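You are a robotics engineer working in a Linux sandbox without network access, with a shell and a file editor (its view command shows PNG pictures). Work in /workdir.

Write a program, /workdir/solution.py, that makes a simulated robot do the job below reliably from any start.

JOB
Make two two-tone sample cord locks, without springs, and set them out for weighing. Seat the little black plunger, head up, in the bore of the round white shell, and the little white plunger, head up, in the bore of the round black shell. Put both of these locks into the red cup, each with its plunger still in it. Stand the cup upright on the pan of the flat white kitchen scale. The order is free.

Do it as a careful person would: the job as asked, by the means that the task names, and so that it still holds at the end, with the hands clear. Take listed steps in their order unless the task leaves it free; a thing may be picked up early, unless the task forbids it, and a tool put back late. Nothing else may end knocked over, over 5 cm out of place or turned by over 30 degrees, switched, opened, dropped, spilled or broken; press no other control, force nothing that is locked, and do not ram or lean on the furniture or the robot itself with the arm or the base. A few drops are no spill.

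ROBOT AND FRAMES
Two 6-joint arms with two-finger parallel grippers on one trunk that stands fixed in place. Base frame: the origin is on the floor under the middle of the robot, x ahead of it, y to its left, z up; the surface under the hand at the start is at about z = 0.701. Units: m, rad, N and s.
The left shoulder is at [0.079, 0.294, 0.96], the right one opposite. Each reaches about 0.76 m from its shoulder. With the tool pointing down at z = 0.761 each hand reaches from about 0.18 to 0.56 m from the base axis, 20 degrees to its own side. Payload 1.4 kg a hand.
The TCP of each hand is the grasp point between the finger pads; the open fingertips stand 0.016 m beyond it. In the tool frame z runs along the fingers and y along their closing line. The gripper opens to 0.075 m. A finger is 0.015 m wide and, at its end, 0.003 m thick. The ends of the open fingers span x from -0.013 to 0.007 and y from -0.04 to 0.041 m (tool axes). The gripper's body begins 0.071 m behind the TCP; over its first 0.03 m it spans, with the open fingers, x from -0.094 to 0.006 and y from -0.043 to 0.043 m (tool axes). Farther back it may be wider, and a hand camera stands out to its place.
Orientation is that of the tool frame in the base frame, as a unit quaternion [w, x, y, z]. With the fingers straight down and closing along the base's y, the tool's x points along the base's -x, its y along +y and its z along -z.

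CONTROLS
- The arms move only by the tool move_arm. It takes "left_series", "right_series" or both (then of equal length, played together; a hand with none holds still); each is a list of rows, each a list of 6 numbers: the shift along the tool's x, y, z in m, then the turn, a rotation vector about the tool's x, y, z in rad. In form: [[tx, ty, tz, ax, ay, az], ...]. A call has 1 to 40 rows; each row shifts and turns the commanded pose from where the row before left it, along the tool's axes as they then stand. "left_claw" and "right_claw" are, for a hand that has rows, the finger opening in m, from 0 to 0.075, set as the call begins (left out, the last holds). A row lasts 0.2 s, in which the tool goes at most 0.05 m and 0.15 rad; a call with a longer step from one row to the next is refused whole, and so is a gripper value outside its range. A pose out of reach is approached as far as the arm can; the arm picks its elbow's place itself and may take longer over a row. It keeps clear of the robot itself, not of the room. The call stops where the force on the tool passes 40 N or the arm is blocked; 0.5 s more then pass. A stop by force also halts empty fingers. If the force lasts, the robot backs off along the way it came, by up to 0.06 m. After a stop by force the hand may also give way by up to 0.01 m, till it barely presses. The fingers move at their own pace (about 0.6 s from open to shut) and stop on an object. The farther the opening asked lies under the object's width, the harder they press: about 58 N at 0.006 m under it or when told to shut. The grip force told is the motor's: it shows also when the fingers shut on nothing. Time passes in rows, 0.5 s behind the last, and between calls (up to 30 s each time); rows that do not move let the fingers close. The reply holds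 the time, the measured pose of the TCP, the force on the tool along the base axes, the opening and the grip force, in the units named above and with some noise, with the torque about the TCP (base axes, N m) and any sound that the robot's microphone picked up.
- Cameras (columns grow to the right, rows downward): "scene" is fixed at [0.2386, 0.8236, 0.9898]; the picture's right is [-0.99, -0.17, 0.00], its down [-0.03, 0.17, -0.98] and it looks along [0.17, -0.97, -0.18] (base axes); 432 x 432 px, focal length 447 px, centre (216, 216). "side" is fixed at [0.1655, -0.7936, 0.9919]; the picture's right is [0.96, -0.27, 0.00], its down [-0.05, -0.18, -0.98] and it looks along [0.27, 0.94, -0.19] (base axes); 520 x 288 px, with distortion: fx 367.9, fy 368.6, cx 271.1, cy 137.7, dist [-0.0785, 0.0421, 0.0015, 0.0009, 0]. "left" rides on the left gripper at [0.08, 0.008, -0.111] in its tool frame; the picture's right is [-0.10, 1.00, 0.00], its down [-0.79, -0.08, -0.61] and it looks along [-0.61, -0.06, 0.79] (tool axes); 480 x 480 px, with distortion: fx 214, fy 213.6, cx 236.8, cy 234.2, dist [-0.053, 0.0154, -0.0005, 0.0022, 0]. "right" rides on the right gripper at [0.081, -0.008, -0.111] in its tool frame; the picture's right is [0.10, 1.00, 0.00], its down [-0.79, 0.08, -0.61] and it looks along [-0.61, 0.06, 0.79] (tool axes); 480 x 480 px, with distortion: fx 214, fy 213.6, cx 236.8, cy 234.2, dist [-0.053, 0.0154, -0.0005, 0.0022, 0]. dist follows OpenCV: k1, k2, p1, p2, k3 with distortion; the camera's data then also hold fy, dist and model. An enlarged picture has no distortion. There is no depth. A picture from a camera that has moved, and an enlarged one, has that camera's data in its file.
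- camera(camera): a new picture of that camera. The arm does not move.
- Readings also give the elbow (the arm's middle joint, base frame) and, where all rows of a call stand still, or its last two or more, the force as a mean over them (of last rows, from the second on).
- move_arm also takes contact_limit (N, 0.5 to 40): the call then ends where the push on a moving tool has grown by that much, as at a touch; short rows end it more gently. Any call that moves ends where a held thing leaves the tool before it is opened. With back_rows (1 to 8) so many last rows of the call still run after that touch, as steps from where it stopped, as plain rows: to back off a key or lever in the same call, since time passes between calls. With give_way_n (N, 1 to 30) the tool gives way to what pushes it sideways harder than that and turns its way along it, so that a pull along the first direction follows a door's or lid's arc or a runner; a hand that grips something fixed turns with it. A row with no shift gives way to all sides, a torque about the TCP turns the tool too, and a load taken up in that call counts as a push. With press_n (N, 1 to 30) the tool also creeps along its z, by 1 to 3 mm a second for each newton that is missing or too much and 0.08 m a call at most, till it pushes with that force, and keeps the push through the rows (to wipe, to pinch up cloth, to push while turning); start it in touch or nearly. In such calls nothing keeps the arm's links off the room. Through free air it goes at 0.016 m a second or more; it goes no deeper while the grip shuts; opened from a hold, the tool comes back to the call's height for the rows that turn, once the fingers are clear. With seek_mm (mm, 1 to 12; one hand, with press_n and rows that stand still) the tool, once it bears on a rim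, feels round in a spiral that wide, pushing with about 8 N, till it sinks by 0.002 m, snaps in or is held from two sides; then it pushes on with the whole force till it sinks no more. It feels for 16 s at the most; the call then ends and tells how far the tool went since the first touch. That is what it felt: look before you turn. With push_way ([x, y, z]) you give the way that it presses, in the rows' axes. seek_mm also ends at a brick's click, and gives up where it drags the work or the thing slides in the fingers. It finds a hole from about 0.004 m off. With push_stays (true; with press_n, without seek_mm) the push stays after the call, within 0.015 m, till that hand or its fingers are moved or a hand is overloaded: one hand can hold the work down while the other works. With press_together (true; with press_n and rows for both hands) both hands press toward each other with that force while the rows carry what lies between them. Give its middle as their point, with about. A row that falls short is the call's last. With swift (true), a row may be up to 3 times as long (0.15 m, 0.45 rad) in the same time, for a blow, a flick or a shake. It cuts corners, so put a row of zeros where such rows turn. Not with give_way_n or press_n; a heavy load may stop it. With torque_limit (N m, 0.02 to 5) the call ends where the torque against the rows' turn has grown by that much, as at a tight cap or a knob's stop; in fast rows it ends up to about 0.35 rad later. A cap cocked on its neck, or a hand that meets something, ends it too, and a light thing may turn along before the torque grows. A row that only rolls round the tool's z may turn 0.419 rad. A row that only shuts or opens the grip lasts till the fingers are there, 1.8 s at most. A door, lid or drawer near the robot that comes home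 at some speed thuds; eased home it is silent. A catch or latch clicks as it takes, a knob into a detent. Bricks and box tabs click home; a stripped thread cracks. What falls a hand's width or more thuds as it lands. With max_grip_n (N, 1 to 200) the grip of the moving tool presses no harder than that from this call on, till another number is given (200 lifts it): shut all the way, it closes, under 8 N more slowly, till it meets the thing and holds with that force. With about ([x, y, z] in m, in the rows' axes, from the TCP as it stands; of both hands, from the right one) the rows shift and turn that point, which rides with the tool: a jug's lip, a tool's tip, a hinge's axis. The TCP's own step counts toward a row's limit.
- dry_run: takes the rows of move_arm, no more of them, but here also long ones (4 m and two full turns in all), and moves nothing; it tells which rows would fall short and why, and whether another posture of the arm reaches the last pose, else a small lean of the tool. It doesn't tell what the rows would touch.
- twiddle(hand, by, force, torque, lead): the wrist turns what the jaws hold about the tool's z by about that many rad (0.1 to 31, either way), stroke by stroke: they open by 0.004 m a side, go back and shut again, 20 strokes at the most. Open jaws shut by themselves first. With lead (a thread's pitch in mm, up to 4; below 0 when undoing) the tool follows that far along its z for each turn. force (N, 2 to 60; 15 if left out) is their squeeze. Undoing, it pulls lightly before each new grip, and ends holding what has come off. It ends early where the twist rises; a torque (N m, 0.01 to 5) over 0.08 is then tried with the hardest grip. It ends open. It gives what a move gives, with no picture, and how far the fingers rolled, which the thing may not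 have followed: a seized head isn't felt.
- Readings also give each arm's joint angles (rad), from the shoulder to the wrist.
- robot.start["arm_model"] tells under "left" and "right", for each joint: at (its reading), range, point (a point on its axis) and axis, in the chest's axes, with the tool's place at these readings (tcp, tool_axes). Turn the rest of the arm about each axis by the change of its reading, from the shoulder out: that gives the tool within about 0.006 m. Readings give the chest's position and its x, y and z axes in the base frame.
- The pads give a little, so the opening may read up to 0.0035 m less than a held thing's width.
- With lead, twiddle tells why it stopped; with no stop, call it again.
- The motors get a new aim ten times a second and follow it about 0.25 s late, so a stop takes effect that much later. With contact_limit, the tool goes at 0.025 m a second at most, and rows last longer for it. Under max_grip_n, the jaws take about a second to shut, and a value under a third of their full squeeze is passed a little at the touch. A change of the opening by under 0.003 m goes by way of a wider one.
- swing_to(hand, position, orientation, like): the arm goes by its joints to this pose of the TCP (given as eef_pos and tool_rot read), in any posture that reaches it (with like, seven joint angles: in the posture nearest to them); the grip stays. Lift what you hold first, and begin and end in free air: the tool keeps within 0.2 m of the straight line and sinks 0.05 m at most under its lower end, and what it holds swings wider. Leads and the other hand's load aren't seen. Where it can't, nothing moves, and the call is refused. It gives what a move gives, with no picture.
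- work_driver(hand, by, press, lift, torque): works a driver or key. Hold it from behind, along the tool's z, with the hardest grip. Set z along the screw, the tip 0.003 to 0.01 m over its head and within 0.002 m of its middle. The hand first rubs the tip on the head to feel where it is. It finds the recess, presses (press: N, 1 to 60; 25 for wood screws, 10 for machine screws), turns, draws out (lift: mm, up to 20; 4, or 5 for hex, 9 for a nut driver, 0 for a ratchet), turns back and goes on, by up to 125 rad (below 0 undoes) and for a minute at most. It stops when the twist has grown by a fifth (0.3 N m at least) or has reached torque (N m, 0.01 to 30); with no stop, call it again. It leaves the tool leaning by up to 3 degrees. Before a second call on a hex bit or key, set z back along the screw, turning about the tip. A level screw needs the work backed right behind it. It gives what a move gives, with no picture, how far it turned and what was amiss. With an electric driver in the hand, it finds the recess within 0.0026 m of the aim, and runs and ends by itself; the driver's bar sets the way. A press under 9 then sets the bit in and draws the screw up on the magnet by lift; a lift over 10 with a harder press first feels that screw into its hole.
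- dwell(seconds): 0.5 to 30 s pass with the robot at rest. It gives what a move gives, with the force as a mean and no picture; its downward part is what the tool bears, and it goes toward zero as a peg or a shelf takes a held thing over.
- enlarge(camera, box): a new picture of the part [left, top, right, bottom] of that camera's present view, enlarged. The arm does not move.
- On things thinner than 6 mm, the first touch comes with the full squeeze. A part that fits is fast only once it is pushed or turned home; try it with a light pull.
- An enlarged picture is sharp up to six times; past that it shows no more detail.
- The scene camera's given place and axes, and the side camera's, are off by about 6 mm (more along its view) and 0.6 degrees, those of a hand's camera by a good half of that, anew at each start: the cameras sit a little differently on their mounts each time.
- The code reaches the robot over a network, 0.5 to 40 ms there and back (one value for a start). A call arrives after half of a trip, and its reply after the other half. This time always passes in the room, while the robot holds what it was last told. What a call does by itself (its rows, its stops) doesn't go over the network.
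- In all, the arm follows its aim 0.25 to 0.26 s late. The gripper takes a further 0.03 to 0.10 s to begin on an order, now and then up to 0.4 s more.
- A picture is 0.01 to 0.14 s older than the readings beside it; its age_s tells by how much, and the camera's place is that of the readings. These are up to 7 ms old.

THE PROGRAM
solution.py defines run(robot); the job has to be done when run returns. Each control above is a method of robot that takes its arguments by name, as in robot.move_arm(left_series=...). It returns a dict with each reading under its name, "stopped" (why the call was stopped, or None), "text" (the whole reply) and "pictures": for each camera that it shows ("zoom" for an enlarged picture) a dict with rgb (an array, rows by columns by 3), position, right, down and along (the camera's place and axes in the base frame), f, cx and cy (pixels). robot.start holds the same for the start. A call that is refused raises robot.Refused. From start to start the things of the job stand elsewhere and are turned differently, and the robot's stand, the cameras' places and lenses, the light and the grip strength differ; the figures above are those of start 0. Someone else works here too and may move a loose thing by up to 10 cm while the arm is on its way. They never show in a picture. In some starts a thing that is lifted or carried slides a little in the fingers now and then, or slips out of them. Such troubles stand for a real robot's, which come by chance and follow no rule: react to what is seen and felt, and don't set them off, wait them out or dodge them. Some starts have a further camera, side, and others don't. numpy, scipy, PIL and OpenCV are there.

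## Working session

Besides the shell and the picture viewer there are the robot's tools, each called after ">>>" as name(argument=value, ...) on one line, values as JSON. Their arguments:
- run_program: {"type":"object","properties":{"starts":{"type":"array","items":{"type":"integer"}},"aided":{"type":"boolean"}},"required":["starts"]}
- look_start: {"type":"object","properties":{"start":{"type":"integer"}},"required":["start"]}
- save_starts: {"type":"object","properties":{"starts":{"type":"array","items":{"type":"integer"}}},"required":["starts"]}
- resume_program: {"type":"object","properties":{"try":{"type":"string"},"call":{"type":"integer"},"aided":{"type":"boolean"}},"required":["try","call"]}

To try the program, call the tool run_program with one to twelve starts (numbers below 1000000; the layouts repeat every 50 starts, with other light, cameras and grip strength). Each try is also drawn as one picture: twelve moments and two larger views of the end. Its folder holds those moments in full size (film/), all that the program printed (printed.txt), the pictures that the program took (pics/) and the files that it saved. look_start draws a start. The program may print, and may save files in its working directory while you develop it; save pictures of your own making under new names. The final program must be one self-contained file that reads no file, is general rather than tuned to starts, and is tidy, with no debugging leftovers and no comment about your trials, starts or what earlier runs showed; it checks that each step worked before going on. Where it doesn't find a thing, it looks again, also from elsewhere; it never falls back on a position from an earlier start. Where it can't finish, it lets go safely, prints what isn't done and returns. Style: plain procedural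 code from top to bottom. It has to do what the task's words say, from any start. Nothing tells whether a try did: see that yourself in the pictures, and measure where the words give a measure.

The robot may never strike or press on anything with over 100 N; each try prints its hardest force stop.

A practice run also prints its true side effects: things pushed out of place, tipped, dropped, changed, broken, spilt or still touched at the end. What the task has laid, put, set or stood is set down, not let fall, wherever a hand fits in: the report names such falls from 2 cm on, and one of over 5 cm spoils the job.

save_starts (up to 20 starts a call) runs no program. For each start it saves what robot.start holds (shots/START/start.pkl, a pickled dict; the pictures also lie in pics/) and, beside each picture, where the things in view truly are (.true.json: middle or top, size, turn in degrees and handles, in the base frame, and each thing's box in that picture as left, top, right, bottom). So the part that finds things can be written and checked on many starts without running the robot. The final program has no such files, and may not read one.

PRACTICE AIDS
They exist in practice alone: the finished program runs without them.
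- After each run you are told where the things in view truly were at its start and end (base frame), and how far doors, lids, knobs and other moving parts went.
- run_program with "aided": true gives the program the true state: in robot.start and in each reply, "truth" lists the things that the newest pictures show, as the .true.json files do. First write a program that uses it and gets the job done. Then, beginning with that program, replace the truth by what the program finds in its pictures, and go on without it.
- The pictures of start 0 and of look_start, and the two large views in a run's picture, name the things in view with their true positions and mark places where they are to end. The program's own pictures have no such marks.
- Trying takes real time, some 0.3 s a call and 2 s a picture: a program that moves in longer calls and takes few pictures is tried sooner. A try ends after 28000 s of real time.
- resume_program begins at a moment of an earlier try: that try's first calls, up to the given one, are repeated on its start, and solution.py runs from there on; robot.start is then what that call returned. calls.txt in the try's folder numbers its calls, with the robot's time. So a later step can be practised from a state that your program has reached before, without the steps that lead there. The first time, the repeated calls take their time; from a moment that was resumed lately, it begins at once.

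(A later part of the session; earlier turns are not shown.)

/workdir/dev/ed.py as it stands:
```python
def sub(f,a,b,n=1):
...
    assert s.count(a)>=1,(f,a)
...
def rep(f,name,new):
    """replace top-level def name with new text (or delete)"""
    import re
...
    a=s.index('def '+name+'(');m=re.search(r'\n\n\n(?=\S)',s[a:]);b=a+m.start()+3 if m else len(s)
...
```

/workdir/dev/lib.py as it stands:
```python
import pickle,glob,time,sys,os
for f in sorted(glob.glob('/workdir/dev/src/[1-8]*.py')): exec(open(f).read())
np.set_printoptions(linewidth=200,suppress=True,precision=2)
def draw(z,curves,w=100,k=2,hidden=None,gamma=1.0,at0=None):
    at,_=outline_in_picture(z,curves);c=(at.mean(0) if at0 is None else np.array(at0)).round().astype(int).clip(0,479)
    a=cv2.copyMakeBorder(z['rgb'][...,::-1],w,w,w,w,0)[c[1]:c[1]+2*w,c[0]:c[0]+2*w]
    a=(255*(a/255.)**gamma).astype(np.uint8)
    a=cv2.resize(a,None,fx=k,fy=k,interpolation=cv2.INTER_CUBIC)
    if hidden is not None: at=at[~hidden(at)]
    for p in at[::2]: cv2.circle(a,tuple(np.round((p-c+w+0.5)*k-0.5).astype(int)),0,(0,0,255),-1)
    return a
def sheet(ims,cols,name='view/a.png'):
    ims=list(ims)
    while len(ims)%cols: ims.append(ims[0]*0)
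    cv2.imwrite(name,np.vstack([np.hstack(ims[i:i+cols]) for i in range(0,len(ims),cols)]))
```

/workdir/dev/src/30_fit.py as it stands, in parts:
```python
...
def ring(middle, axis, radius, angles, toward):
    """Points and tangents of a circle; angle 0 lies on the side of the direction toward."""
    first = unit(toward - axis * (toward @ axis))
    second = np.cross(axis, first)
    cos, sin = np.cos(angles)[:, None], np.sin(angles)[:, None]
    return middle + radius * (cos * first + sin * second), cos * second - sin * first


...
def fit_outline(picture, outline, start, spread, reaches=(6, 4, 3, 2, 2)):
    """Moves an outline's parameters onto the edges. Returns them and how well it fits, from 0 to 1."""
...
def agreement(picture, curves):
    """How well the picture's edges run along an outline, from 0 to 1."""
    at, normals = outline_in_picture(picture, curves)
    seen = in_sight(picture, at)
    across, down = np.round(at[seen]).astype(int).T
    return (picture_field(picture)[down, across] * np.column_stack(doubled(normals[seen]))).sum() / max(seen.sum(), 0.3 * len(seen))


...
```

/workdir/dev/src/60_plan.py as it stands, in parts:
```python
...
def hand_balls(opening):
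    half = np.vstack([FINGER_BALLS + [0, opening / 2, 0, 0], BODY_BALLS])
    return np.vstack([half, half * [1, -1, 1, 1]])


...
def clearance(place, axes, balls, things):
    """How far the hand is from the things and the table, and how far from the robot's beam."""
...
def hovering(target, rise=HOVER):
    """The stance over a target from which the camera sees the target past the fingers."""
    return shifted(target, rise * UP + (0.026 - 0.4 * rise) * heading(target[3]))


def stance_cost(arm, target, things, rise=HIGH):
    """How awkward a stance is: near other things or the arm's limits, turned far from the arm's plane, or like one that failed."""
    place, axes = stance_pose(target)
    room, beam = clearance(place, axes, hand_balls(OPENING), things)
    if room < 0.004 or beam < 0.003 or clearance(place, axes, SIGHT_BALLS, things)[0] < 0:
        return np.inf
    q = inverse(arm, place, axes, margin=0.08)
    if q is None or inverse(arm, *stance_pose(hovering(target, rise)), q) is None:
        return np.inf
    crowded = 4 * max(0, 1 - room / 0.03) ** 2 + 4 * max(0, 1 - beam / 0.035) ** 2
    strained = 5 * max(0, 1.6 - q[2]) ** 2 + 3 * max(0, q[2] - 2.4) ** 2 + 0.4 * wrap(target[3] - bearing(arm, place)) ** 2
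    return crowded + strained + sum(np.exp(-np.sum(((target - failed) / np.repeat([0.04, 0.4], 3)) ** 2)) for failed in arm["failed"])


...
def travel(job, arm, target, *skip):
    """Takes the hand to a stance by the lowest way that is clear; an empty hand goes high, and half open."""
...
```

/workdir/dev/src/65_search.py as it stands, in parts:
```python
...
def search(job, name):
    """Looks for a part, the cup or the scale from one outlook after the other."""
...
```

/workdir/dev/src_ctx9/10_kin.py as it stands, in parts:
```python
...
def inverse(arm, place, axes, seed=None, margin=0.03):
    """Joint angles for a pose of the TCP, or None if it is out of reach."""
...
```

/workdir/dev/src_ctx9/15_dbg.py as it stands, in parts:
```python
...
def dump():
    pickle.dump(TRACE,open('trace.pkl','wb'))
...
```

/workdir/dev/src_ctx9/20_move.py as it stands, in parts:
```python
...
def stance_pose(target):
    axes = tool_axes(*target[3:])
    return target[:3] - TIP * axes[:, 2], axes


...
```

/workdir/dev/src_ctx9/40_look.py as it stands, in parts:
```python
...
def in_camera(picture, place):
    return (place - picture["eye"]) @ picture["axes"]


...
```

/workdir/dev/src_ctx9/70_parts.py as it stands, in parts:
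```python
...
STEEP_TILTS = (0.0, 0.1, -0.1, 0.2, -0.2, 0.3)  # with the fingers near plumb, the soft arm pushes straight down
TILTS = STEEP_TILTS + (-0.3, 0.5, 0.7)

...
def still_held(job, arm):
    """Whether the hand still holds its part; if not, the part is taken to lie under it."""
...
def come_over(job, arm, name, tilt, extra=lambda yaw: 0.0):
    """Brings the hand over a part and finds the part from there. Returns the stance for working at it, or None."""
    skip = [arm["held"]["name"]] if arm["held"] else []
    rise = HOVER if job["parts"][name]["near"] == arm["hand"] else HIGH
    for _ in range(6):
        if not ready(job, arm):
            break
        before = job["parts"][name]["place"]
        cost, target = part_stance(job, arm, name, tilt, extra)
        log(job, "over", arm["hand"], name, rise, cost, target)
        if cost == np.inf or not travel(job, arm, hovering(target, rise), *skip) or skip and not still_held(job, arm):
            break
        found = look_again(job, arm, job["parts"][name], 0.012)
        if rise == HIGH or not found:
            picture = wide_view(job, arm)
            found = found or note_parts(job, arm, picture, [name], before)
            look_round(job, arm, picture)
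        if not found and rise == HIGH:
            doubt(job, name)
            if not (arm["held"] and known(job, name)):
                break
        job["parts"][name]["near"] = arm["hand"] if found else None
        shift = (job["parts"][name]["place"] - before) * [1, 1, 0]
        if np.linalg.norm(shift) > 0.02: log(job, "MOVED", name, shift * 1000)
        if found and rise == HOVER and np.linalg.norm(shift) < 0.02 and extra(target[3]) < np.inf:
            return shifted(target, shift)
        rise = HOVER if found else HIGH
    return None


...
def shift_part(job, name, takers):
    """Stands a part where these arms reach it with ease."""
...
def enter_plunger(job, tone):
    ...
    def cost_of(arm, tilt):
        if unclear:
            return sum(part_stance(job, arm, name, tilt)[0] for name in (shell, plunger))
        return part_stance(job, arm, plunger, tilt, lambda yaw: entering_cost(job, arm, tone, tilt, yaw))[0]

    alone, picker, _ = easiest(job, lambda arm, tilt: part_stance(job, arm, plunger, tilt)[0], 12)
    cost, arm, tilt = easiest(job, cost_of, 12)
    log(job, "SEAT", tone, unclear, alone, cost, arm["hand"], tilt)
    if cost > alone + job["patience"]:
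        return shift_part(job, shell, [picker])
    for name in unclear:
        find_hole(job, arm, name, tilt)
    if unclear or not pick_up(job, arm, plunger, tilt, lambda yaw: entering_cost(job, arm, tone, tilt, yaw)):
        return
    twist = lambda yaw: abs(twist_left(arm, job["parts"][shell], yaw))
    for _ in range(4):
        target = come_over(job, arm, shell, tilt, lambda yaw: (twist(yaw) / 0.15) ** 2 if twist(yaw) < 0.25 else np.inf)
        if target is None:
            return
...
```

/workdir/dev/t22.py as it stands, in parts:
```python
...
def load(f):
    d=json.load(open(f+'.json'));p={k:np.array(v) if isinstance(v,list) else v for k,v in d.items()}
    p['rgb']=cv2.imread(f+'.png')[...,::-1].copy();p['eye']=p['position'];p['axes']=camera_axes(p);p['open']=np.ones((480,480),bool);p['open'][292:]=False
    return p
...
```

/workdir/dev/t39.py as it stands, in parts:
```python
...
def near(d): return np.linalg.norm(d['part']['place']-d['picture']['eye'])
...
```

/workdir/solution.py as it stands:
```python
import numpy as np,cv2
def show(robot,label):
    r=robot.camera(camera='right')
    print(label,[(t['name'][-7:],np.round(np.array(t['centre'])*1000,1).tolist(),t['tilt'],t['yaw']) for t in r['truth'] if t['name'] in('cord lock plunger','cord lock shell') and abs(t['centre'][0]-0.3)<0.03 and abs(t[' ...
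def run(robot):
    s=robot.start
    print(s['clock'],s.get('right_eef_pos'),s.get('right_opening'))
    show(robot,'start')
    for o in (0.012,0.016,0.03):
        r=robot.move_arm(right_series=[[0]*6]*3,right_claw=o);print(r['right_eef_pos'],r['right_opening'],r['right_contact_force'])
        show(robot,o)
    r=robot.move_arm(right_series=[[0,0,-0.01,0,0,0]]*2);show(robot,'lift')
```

```bash
cd /workdir; cat > /tmp/e3.py <<'E'
exec(open('/workdir/dev/ed.py').read())
sub('70_parts','TILTS = STEEP_TILTS + (-0.3, 0.5, 0.7)','TILTS = STEEP_TILTS + (-0.3, 0.5, -0.55, 0.7)')
sub('60_plan','''    q = inverse(arm, place, axes, margin=0.08)
    if q is None or inverse(arm, *stance_pose(hovering(target, rise)), q) is None:
        return np.inf
''','''    q, above = inverse(arm, place, axes, margin=0.08), stance_pose(hovering(target, rise))
    if q is None or inverse(arm, *above, q) is None or clearance(*above, hand_balls(OPENING), things[:0])[1] < 0.003:
        return np.inf
''')
sub('70_parts','''        if cost == np.inf or not travel(job, arm, hovering(target, rise), *skip) or skip and not still_held(job, arm):
            break
''','''        if cost == np.inf or not travel(job, arm, hovering(target, rise), *skip):
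            arm["failed"].append(target)
            break
        if skip and not still_held(job, arm):
            break
''')
sub('70_parts','''    if cost > alone + job["patience"]:
        return shift_part(job, shell, [picker])
''','''    if alone > job["patience"] + 1:
        return shift_part(job, plunger, job["arms"])
    if cost > alone + job["patience"]:
        return shift_part(job, shell, [picker])
''')
E
python3 /tmp/e3.py; cat > dev/t66.py <<'E'
exec(open('/workdir/dev/lib.py').read())
import itertools,re
D=[d for d in pickle.load(open('/tmp/near.pkl','rb')) if d['fit'] and d['kind']=='shell']
def face(top,axis):
    c=np.linspace(0,2*np.pi,60,endpoint=False);return [ring(top,axis,FACE,c,top),ring(top,axis,DIMPLE,c[::2],top)]
def head_height(p,shell):
    mid=in_camera(p,shell['place']);ax=UP@p['axes'];fr=p['axes'].T
    out=lambda v:face(mid+v@p['axes'],ax)
    hs=np.arange(0.008,0.0195,0.0003);sc=[agreement(p,out(h*UP)) for h in hs]
    starts=[hs[i] for i in np.argsort(sc)[::-1][:1]]+[0.0096,0.0146]
    return max((fit_outline(p,out,h*UP,[0.0002,0.0002,0.002],(4,3,2)) for h in starts),key=lambda f:f[1])
R=[]
for r,g in itertools.groupby(D,lambda d:d['run']):
    ev=[(int(re.search(r'#(-?\d+)',l).group(1)),k) for l in open('runs/'+r+'/log.txt') for k in('LET GO','heard: snap','SEAT','depth') if k in l and not 'thud' in l]
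    for d in g:
        last=[k for i,k in ev if i<d['i']];st=last[-1] if last else 'SEAT';p=d['picture']
        if p['eye'][2]<0.86 or (st=='SEAT' and d['i']%3): continue
        v,s=head_height(p,d['fit']);R.append(dict(run=r,i=d['i'],st=st,tone=d['tone'],h=1000*v[2],s=s,eye=p['eye'][2],im=draw(p,face(in_camera(p,d['fit']['place']+v),UP@p['axes']),w=75,k=1,gamma=0.6)));p.pop('field',None);p.pop('channels',None)
pickle.dump(R,open('/tmp/head.pkl','wb'))
for st in('SEAT','LET GO','heard: snap'):
    for t in('black','white'):
        S=[x for x in R if x['st']==st and x['tone']==t];print(st,t,len(S),'share',np.percentile([x['s'] for x in S],[0,5,25,50,75,95,100]),'h',np.percentile([x['h'] for x in S],[0,5,25,50,75,95,100]))
E
time python3 dev/t66.py
```

```text
SEAT black 37 share [0.09 0.13 0.21 0.23 0.26 0.31 0.32] h [ 9.28  9.43 10.17 11.21 12.91 15.74 18.33]
SEAT white 28 share [0.18 0.25 0.27 0.29 0.31 0.34 0.35] h [ 8.64  9.13  9.64  9.91 10.74 13.93 17.58]
LET GO black 48 share [0.16 0.21 0.47 0.62 0.75 0.79 0.81] h [ 8.39  9.33 13.22 13.8  14.31 14.73 16.53]
LET GO white 65 share [0.35 0.43 0.48 0.54 0.58 0.67 0.73] h [ 8.1   8.35  8.77  9.32  9.84 10.32 10.56]
heard: snap black 19 share [0.45 0.48 0.63 0.68 0.76 0.79 0.8 ] h [ 8.35  8.89  8.99  9.04  9.23  9.89 10.39]
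heard: snap white 17 share [0.38 0.41 0.48 0.5  0.57 0.6  0.64] h [9.   9.05 9.12 9.29 9.45 9.83 9.85]
real	0m41.716s
user	0m21.278s
sys	0m20.447s
```

```bash
cd /workdir; wc -l dev/src/*; cat dev/mk.sh; cat dev/ed.py; cat dev/chk.py
```

```text
  123 dev/src/10_kin.py
   29 dev/src/15_dbg.py
  150 dev/src/20_move.py
  188 dev/src/30_fit.py
  112 dev/src/40_look.py
  174 dev/src/50_scene.py
  184 dev/src/55_measure.py
  150 dev/src/60_plan.py
  160 dev/src/65_search.py
  374 dev/src/70_parts.py
  230 dev/src/75_cup.py
   97 dev/src/80_run.py
 1971 total
#!/bin/sh
# mk.sh experiment-files : builds solution.py from the sources and an experiment
cd /workdir && cat dev/src/[1-8]*.py "$@" > solution.py && python3 -c "import ast;ast.parse(open('solution.py').read())"
def sub(f,a,b,n=1):
    s=open('/workdir/dev/src/'+f.removesuffix('.py')+'.py').read()
    assert s.count(a)>=1,(f,a)
    open('/workdir/dev/src/'+f.removesuffix('.py')+'.py','w').write(s.replace(a,b) if n==0 else s.replace(a,b,n))
def rep(f,name,new):
    """replace top-level def name with new text (or delete)"""
    import re
    s=open('/workdir/dev/src/'+f.removesuffix('.py')+'.py').read()
    a=s.index('def '+name+'(');m=re.search(r'\n\n\n(?=\S)',s[a:]);b=a+m.start()+3 if m else len(s)
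    open('/workdir/dev/src/'+f.removesuffix('.py')+'.py','w').write(s[:a]+(new.strip('\n')+('\n\n\n' if m else '\n') if new else '')+s[b:])
import dis,builtins,sys,types
src=open(sys.argv[1] if len(sys.argv)>1 else '/workdir/solution.py').read();g={};code=compile(src,'solution','exec');exec(code,g);used=set()
def walk(c):
    for i in dis.get_instructions(c):
        if i.opname in('LOAD_GLOBAL','LOAD_NAME'):
            used.add(i.argval)
            if i.argval not in g and not hasattr(builtins,i.argval): print('UNDEFINED',i.argval,c.co_name)
    for k in c.co_consts:
        if isinstance(k,types.CodeType): walk(k)
walk(code);print('unused:',[n for n in g if n not in used and not n.startswith('__')])
```

```bash
cd /workdir/dev/src; cat 10_kin.py 15_dbg.py 20_move.py
```

```text
import cv2
import numpy as np
from scipy import ndimage
from scipy.optimize import least_squares
from scipy.spatial.transform import Rotation

HANDS = ("left", "right")
JOINTS = [0, 1, 3, 4, 5, 6]  # the six joints that move, among the seven that are read
STIFFNESS = np.array([80.0, 80.0, 80.0, 10.0, 10.0, 10.0])  # of the joints' motors, N m / rad
UP = np.array([0.0, 0.0, 1.0])
TIP = 0.016  # the fingertips' place along the tool's z

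OTHER = {"black": "white", "white": "black"}
PARTS = [(kind, tone) for kind in ("shell", "plunger") for tone in OTHER]

TABLE = 0.701
CUP, CUP_HEIGHT = 0.0405, 0.065  # radius and height of the rim
BOWL, BOWL_HEIGHT = 0.1, 0.065
BOX_HEIGHT = 0.078
SCALE_LENGTH, SCALE_WIDTH, SCALE_HEIGHT = 0.22, 0.17, 0.018
BUTTON = np.array([-0.085, -0.057])  # the tare button, ahead of and left of the scale's middle


# ---------------------------------------------------------------- geometry

def unit(v):
    return v / np.linalg.norm(v)


def turn(rotvec):
    return cv2.Rodrigues(np.asarray(rotvec, float))[0]


def turn_vector(matrix):
    return Rotation.from_matrix(matrix).as_rotvec()


def wrap(angle):
    return (angle + np.pi) % (2 * np.pi) - np.pi


def half_wrap(angle):
    """The least turn between two lines."""
    return wrap(2 * angle) / 2


def heading(yaw):
    return np.array([np.cos(yaw), np.sin(yaw), 0.0])


def tool_axes(yaw, tilt=0.0, roll=0.0):
    """Fingers down, camera looking toward yaw; tilt leans the fingers that way, roll sideways."""
    return turn([0, 0, yaw]) @ turn([roll, 0, 0]) @ turn([0, -tilt, 0]) @ np.diag([-1.0, 1.0, -1.0])


# ---------------------------------------------------------------- kinematics

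def make_arm(start, hand):
    model = start["arm_model"][hand]
    chest = np.array(start["chest position"])
    axes = np.array(model["axis"])[JOINTS]
    at = np.array(model["at"])[JOINTS]
    return {
        "hand": hand,
        "at": at,
        "range": np.array(model["range"])[JOINTS],
        "points": np.array(model["point"])[JOINTS] + chest,
        "axes": axes / np.linalg.norm(axes, axis=1, keepdims=True),
        "tcp": np.array(model["tcp"]) + chest,
        "tool": Rotation.from_matrix(np.array(model["tool_axes"]).T).as_matrix(),
        "offset": np.zeros(6),  # how far the joints truly stand from where they are read
        "q": at.copy(),  # the joint angles
        "aim": at.copy(),  # where the motors are believed to aim
        "band": np.array([3.8, 13.5, 5.0, 4.5, 5.0, 4.5]) * 1e-3,  # lag of a sliding joint
        "opening": start[hand + "_opening"],
        "held": None,  # what the hand holds: its name, and its middle and axis in the tool's frame
        "failed": [],  # stances in which something went wrong
        "measured": False,
        "parked": False,
    }


def forward(arm, q):
    """The TCP's place and axes, and the Jacobian, at joint angles q."""
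    rot, shift, points, axes = np.eye(3), np.zeros(3), [], []
    for point, axis, angle in zip(arm["points"], arm["axes"], q - arm["at"]):
        points.append(rot @ point + shift)
        axes.append(rot @ axis)
        step = turn(axis * angle)
        shift = shift + rot @ (point - step @ point)
        rot = rot @ step
    place = rot @ arm["tcp"] + shift
    axes = np.array(axes)
    return place, rot @ arm["tool"], np.vstack([np.cross(axes, place - np.array(points)).T, axes.T])


def inverse(arm, place, axes, seed=None, margin=0.03):
    """Joint angles for a pose of the TCP, or None if it is out of reach."""
    if seed is None:
        away = place - arm["points"][0]
        bearing = np.arctan2(away[1], away[0])
        sign = arm["axes"][0][2]
        twist = wrap(np.arctan2(axes[1, 1], axes[0, 1]) - np.pi / 2 - bearing)
        seed = np.array([sign * bearing, 0.7, 1.6, 0.6, 1.57, -sign * twist])
    q = np.array(seed, float)
    for _ in range(30):
        p, rot, jacobian = forward(arm, q)
        error = np.r_[place - p, cv2.Rodrigues(axes @ rot.T)[0].ravel()]
        if np.abs(error).max() < 2e-5:
            low, high = arm["range"].T + arm["offset"]
            return q if np.all(q > low + margin) and np.all(q < high - margin) and q[2] > 0.55 else None
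        step = np.linalg.solve(jacobian.T @ jacobian + 1e-5 * np.eye(6), jacobian.T @ error)
        q += step * min(1.0, 0.4 / np.abs(step).max())
    return None


def read_joints(arm, reply):
    """The joint angles, refined by the finer reading of the TCP."""
    read = np.array(reply[arm["hand"] + "_joint angles"])[JOINTS]
    place, _, jacobian = forward(arm, read)
    system = np.vstack([jacobian[:3] / 1.2e-4, np.eye(6) / 3e-4])
    target = np.r_[(np.array(reply[arm["hand"] + "_eef_pos"]) - place) / 1.2e-4, np.zeros(6)]
    return read + np.linalg.lstsq(system, target, rcond=None)[0] + arm["offset"]
import pickle, time
np.set_printoptions(linewidth=200,suppress=True,precision=2)
TRACE=[]
def trace(kind,picture,curves):
    at,_=outline_in_picture(picture,curves)
    at=at[in_sight(picture,at)]
    if TRACE and TRACE[-1]['picture']['rgb'] is picture['rgb']: TRACE[-1]['at']=np.vstack([TRACE[-1]['at'],at]);TRACE[-1]['kind']+=' '+kind
    else: TRACE.append(dict(kind=kind,picture={k:v for k,v in picture.items() if k not in("field","channels")},at=at))
def dump():
    pickle.dump(TRACE,open('trace.pkl','wb'))
def log(job,*a):
    print('%5.1f #%d'%(job['reply']['clock'],len(TRACE)-1),*[('%.3f'%x if isinstance(x,float) else x) for x in a],file=open('log.txt','a'))
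def truth(job,arm,label=''):
    if 'truth' not in job['robot'].start: return
    T=order(job,'camera',camera=arm['hand'])['truth']
    log(job,'  TRUTH',label,*['%s%s/%s'%(t['name'].split()[-1][:2],np.round(np.array(t['centre'])*1000).astype(int).tolist(),t['tilt']) for t in T if t['name'] in('cord lock plunger','cord lock shell','red cup for rejects')])
JOB=[None];CAP=900
def log_reply(job,reply):
    JOB[0]=job
    if job['reply']['clock']>CAP: raise TimeoutError('CAP')
    if reply.get("stopped") or "out of reach" in reply["text"]: log(job, "  STOP", reply["stopped"], [l[-90:] for l in reply["text"].split("\n") if "reach" in l])
    h=[l for l in reply['text'].split('\n') if 'heard' in l]
    if h: log(job,'  '+h[0])
def rel(job,arm,yaw):
    if 'truth' not in job['robot'].start: return ''
    T=order(job,'camera',camera=arm['hand'])['truth'];P=held_place(arm) if arm['held'] else stance(arm)[:3]
    f=lambda n:min((t for t in T if t['name']==n),key=lambda t:np.linalg.norm(t['centre']-P),default=dict(centre=[0,0,0],tilt=-1,yaw=0))
    a,b=f('cord lock plunger'),f('cord lock shell');d=1000*(np.array(a['centre'])-b['centre'])@tool_axes(yaw)
    return 'T[%.0f %.0f %.0f] t %d %d d%d'%(*d,a['tilt'],b['tilt'],(a.get('yaw',0)-b.get('yaw',0)+180)%360-180)


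# ---------------------------------------------------------------- moving

def pose(arm):
    return forward(arm, arm["q"])[:2]


def stance_of(place, axes):
    """The fingertips' place and the tool's yaw, tilt and roll, as six numbers."""
    yaw, roll, pitch = Rotation.from_matrix(axes @ np.diag([-1.0, 1.0, -1.0])).as_euler("ZXY")
    return np.r_[place + TIP * axes[:, 2], yaw, -pitch, roll]


def stance(arm):
    return stance_of(*pose(arm))


def stance_pose(target):
    axes = tool_axes(*target[3:])
    return target[:3] - TIP * axes[:, 2], axes


def shifted(target, shift):
    return target + np.r_[shift, 0, 0, 0]


def rows_between(arm, aims):
    """Rows that take the commanded pose through these sets of joint angles."""
    rows, (place, axes, _) = [], forward(arm, aims[0] - arm["offset"])
    for aim in aims[1:]:
        next_place, next_axes, _ = forward(arm, aim - arm["offset"])
        row = np.r_[axes.T @ (next_place - place), turn_vector(axes.T @ next_axes)]
        parts = int(np.ceil(max(np.linalg.norm(row[:3]) / 0.047, np.linalg.norm(row[3:]) / 0.145, 1e-9)))
        for part in range(parts):
            shift = turn(row[3:] * part / parts).T @ row[:3]
            rows.append([float(x) for x in np.r_[shift, row[3:]] / parts])
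        place, axes = next_place, next_axes
    return rows


def order(job, control, **arguments):
    """Calls one of the robot's controls, and notes whether a latch was heard to snap."""
    reply = getattr(job["robot"], control)(**arguments)
    job["snapped"] |= any("heard" in line and "snap" in line for line in reply["text"].splitlines())
    log_reply(job, reply)
    return reply


def take_readings(job, arm, reply):
    job["reply"] = reply
    arm.update(q=read_joints(arm, reply), opening=reply[arm["hand"] + "_opening"], parked=False)


def believed_aim(arm, before, aims):
    """Where the motors really aim after a move through free air, as told by the joints that slid."""
    q, band, expected, way_gone = arm["q"], arm["band"], before, np.zeros(6)
    for aim in aims:
        step = np.clip(expected, aim - band, aim + band) - expected
        expected, way_gone = expected + step, way_gone + np.abs(step)
    unplanned = np.where(np.abs(q - before) > 0.0035, q + np.sign(q - before) * band, np.clip(aims[-1], q - band, q + band))
    return np.where(way_gone > 0.0035, aims[-1] + q - expected, unplanned)


def play(job, arm, aims, claw=None, free=True, **options):
    """Sends the motors through these aims, and tells whether they got there. The claw is set only if it is empty."""
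    hand, before = arm["hand"], arm["q"]
    rows = rows_between(arm, [arm["aim"]] + list(aims))
    if claw is not None and not arm["held"]:
        options[hand + "_claw"] = float(claw)
    for first in range(0, len(rows), 40):
        reply = order(job, "move_arm", **{hand + "_series": rows[first:first + 40]}, **options)
        if reply["stopped"]:
            break
    take_readings(job, arm, reply)
    if reply["stopped"] or "out of reach" in reply["text"]:
        arm["aim"] = arm["q"].copy()
        return False
    arm["aim"] = believed_aim(arm, before, aims) if free else aims[-1]
    return True


def follow(job, arm, path, **options):
    """Takes the joints along a path, leading each by its lag so that it ends where it should."""
    aims, last, lead = [], arm["q"], np.zeros(6)
    for q in path:
        step = q - last
        lead = np.where(np.abs(step) > 0.0012, np.sign(step) * arm["band"], lead)
        aims.append(q + lead)
        last = q
    return play(job, arm, aims, **options)


def glide(arm, targets, stride=0.03):
    """Joint angles along straight ways from stance to stance, or None if out of reach."""
    path, q, last = [], arm["q"], stance(arm)
    for target in targets:
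        step = target - last
        count = int(np.ceil(max(np.linalg.norm(step[:3]) / stride, np.linalg.norm(step[3:]) / 0.11, 1e-9)))
        for share in np.arange(1, count + 1) / count:
            q = inverse(arm, *stance_pose(last + share * step), q, 0.0)
            if q is None:
                return None
            path.append(q)
        last = target
    return path


def go(job, arm, *targets, stride=0.03, **options):
    path = glide(arm, targets, stride)
    return path is not None and follow(job, arm, path, **options)


def sweep(arm, start, end):
    """Joint angles along the straight way in joint space, at half the pace with something in the hand."""
    (p0, r0, _), (p1, r1, _) = forward(arm, start), forward(arm, end)
    count = max(np.linalg.norm(p1 - p0) / 0.035, np.linalg.norm(turn_vector(r0.T @ r1)) / 0.11, np.abs(end - start).max() / 0.15)
    count = int(np.ceil(count * (2 if arm["held"] else 1) + 1e-9))
    return [start + (end - start) * step / count for step in range(1, count + 1)]


def stand_still(job, arm, rows, **options):
    """Rows without a step, for the fingers to move."""
    take_readings(job, arm, order(job, "move_arm", **{arm["hand"] + "_series": [[0.0] * 6] * rows}, **options))


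def bear_down(job, arm, up, force):
    """Leans straight down on what the tool touches, which the soft wrist would not do by itself."""
    lean = forward(arm, arm["q"])[2][:3].T @ (-force * up) / STIFFNESS
    lean += np.clip(lean, -arm["band"], arm["band"])
    play(job, arm, [arm["q"] + share * lean for share in (0.2, 0.4, 0.6, 0.8, 1.0, 1.0, 1.0)], free=False)


def let_off(job, arm):
    """Takes the push off what the tool touches."""
    play(job, arm, [(arm["aim"] + arm["q"]) / 2, arm["q"]], free=False)


def open_fingers(job, arm, opening):
    stand_still(job, arm, 4, **{arm["hand"] + "_claw": opening})
    arm["held"] = None


def shut_fingers(job, arm, force):
    """Shuts the fingers until they press, and tells how far apart they stay."""
    for _ in range(3):
        stand_still(job, arm, 6, max_grip_n=force, **{arm["hand"] + "_claw": 0.0})
        if job["reply"][arm["hand"] + "_grip_force"] > 0.6 * force:
            break
    return arm["opening"]
```

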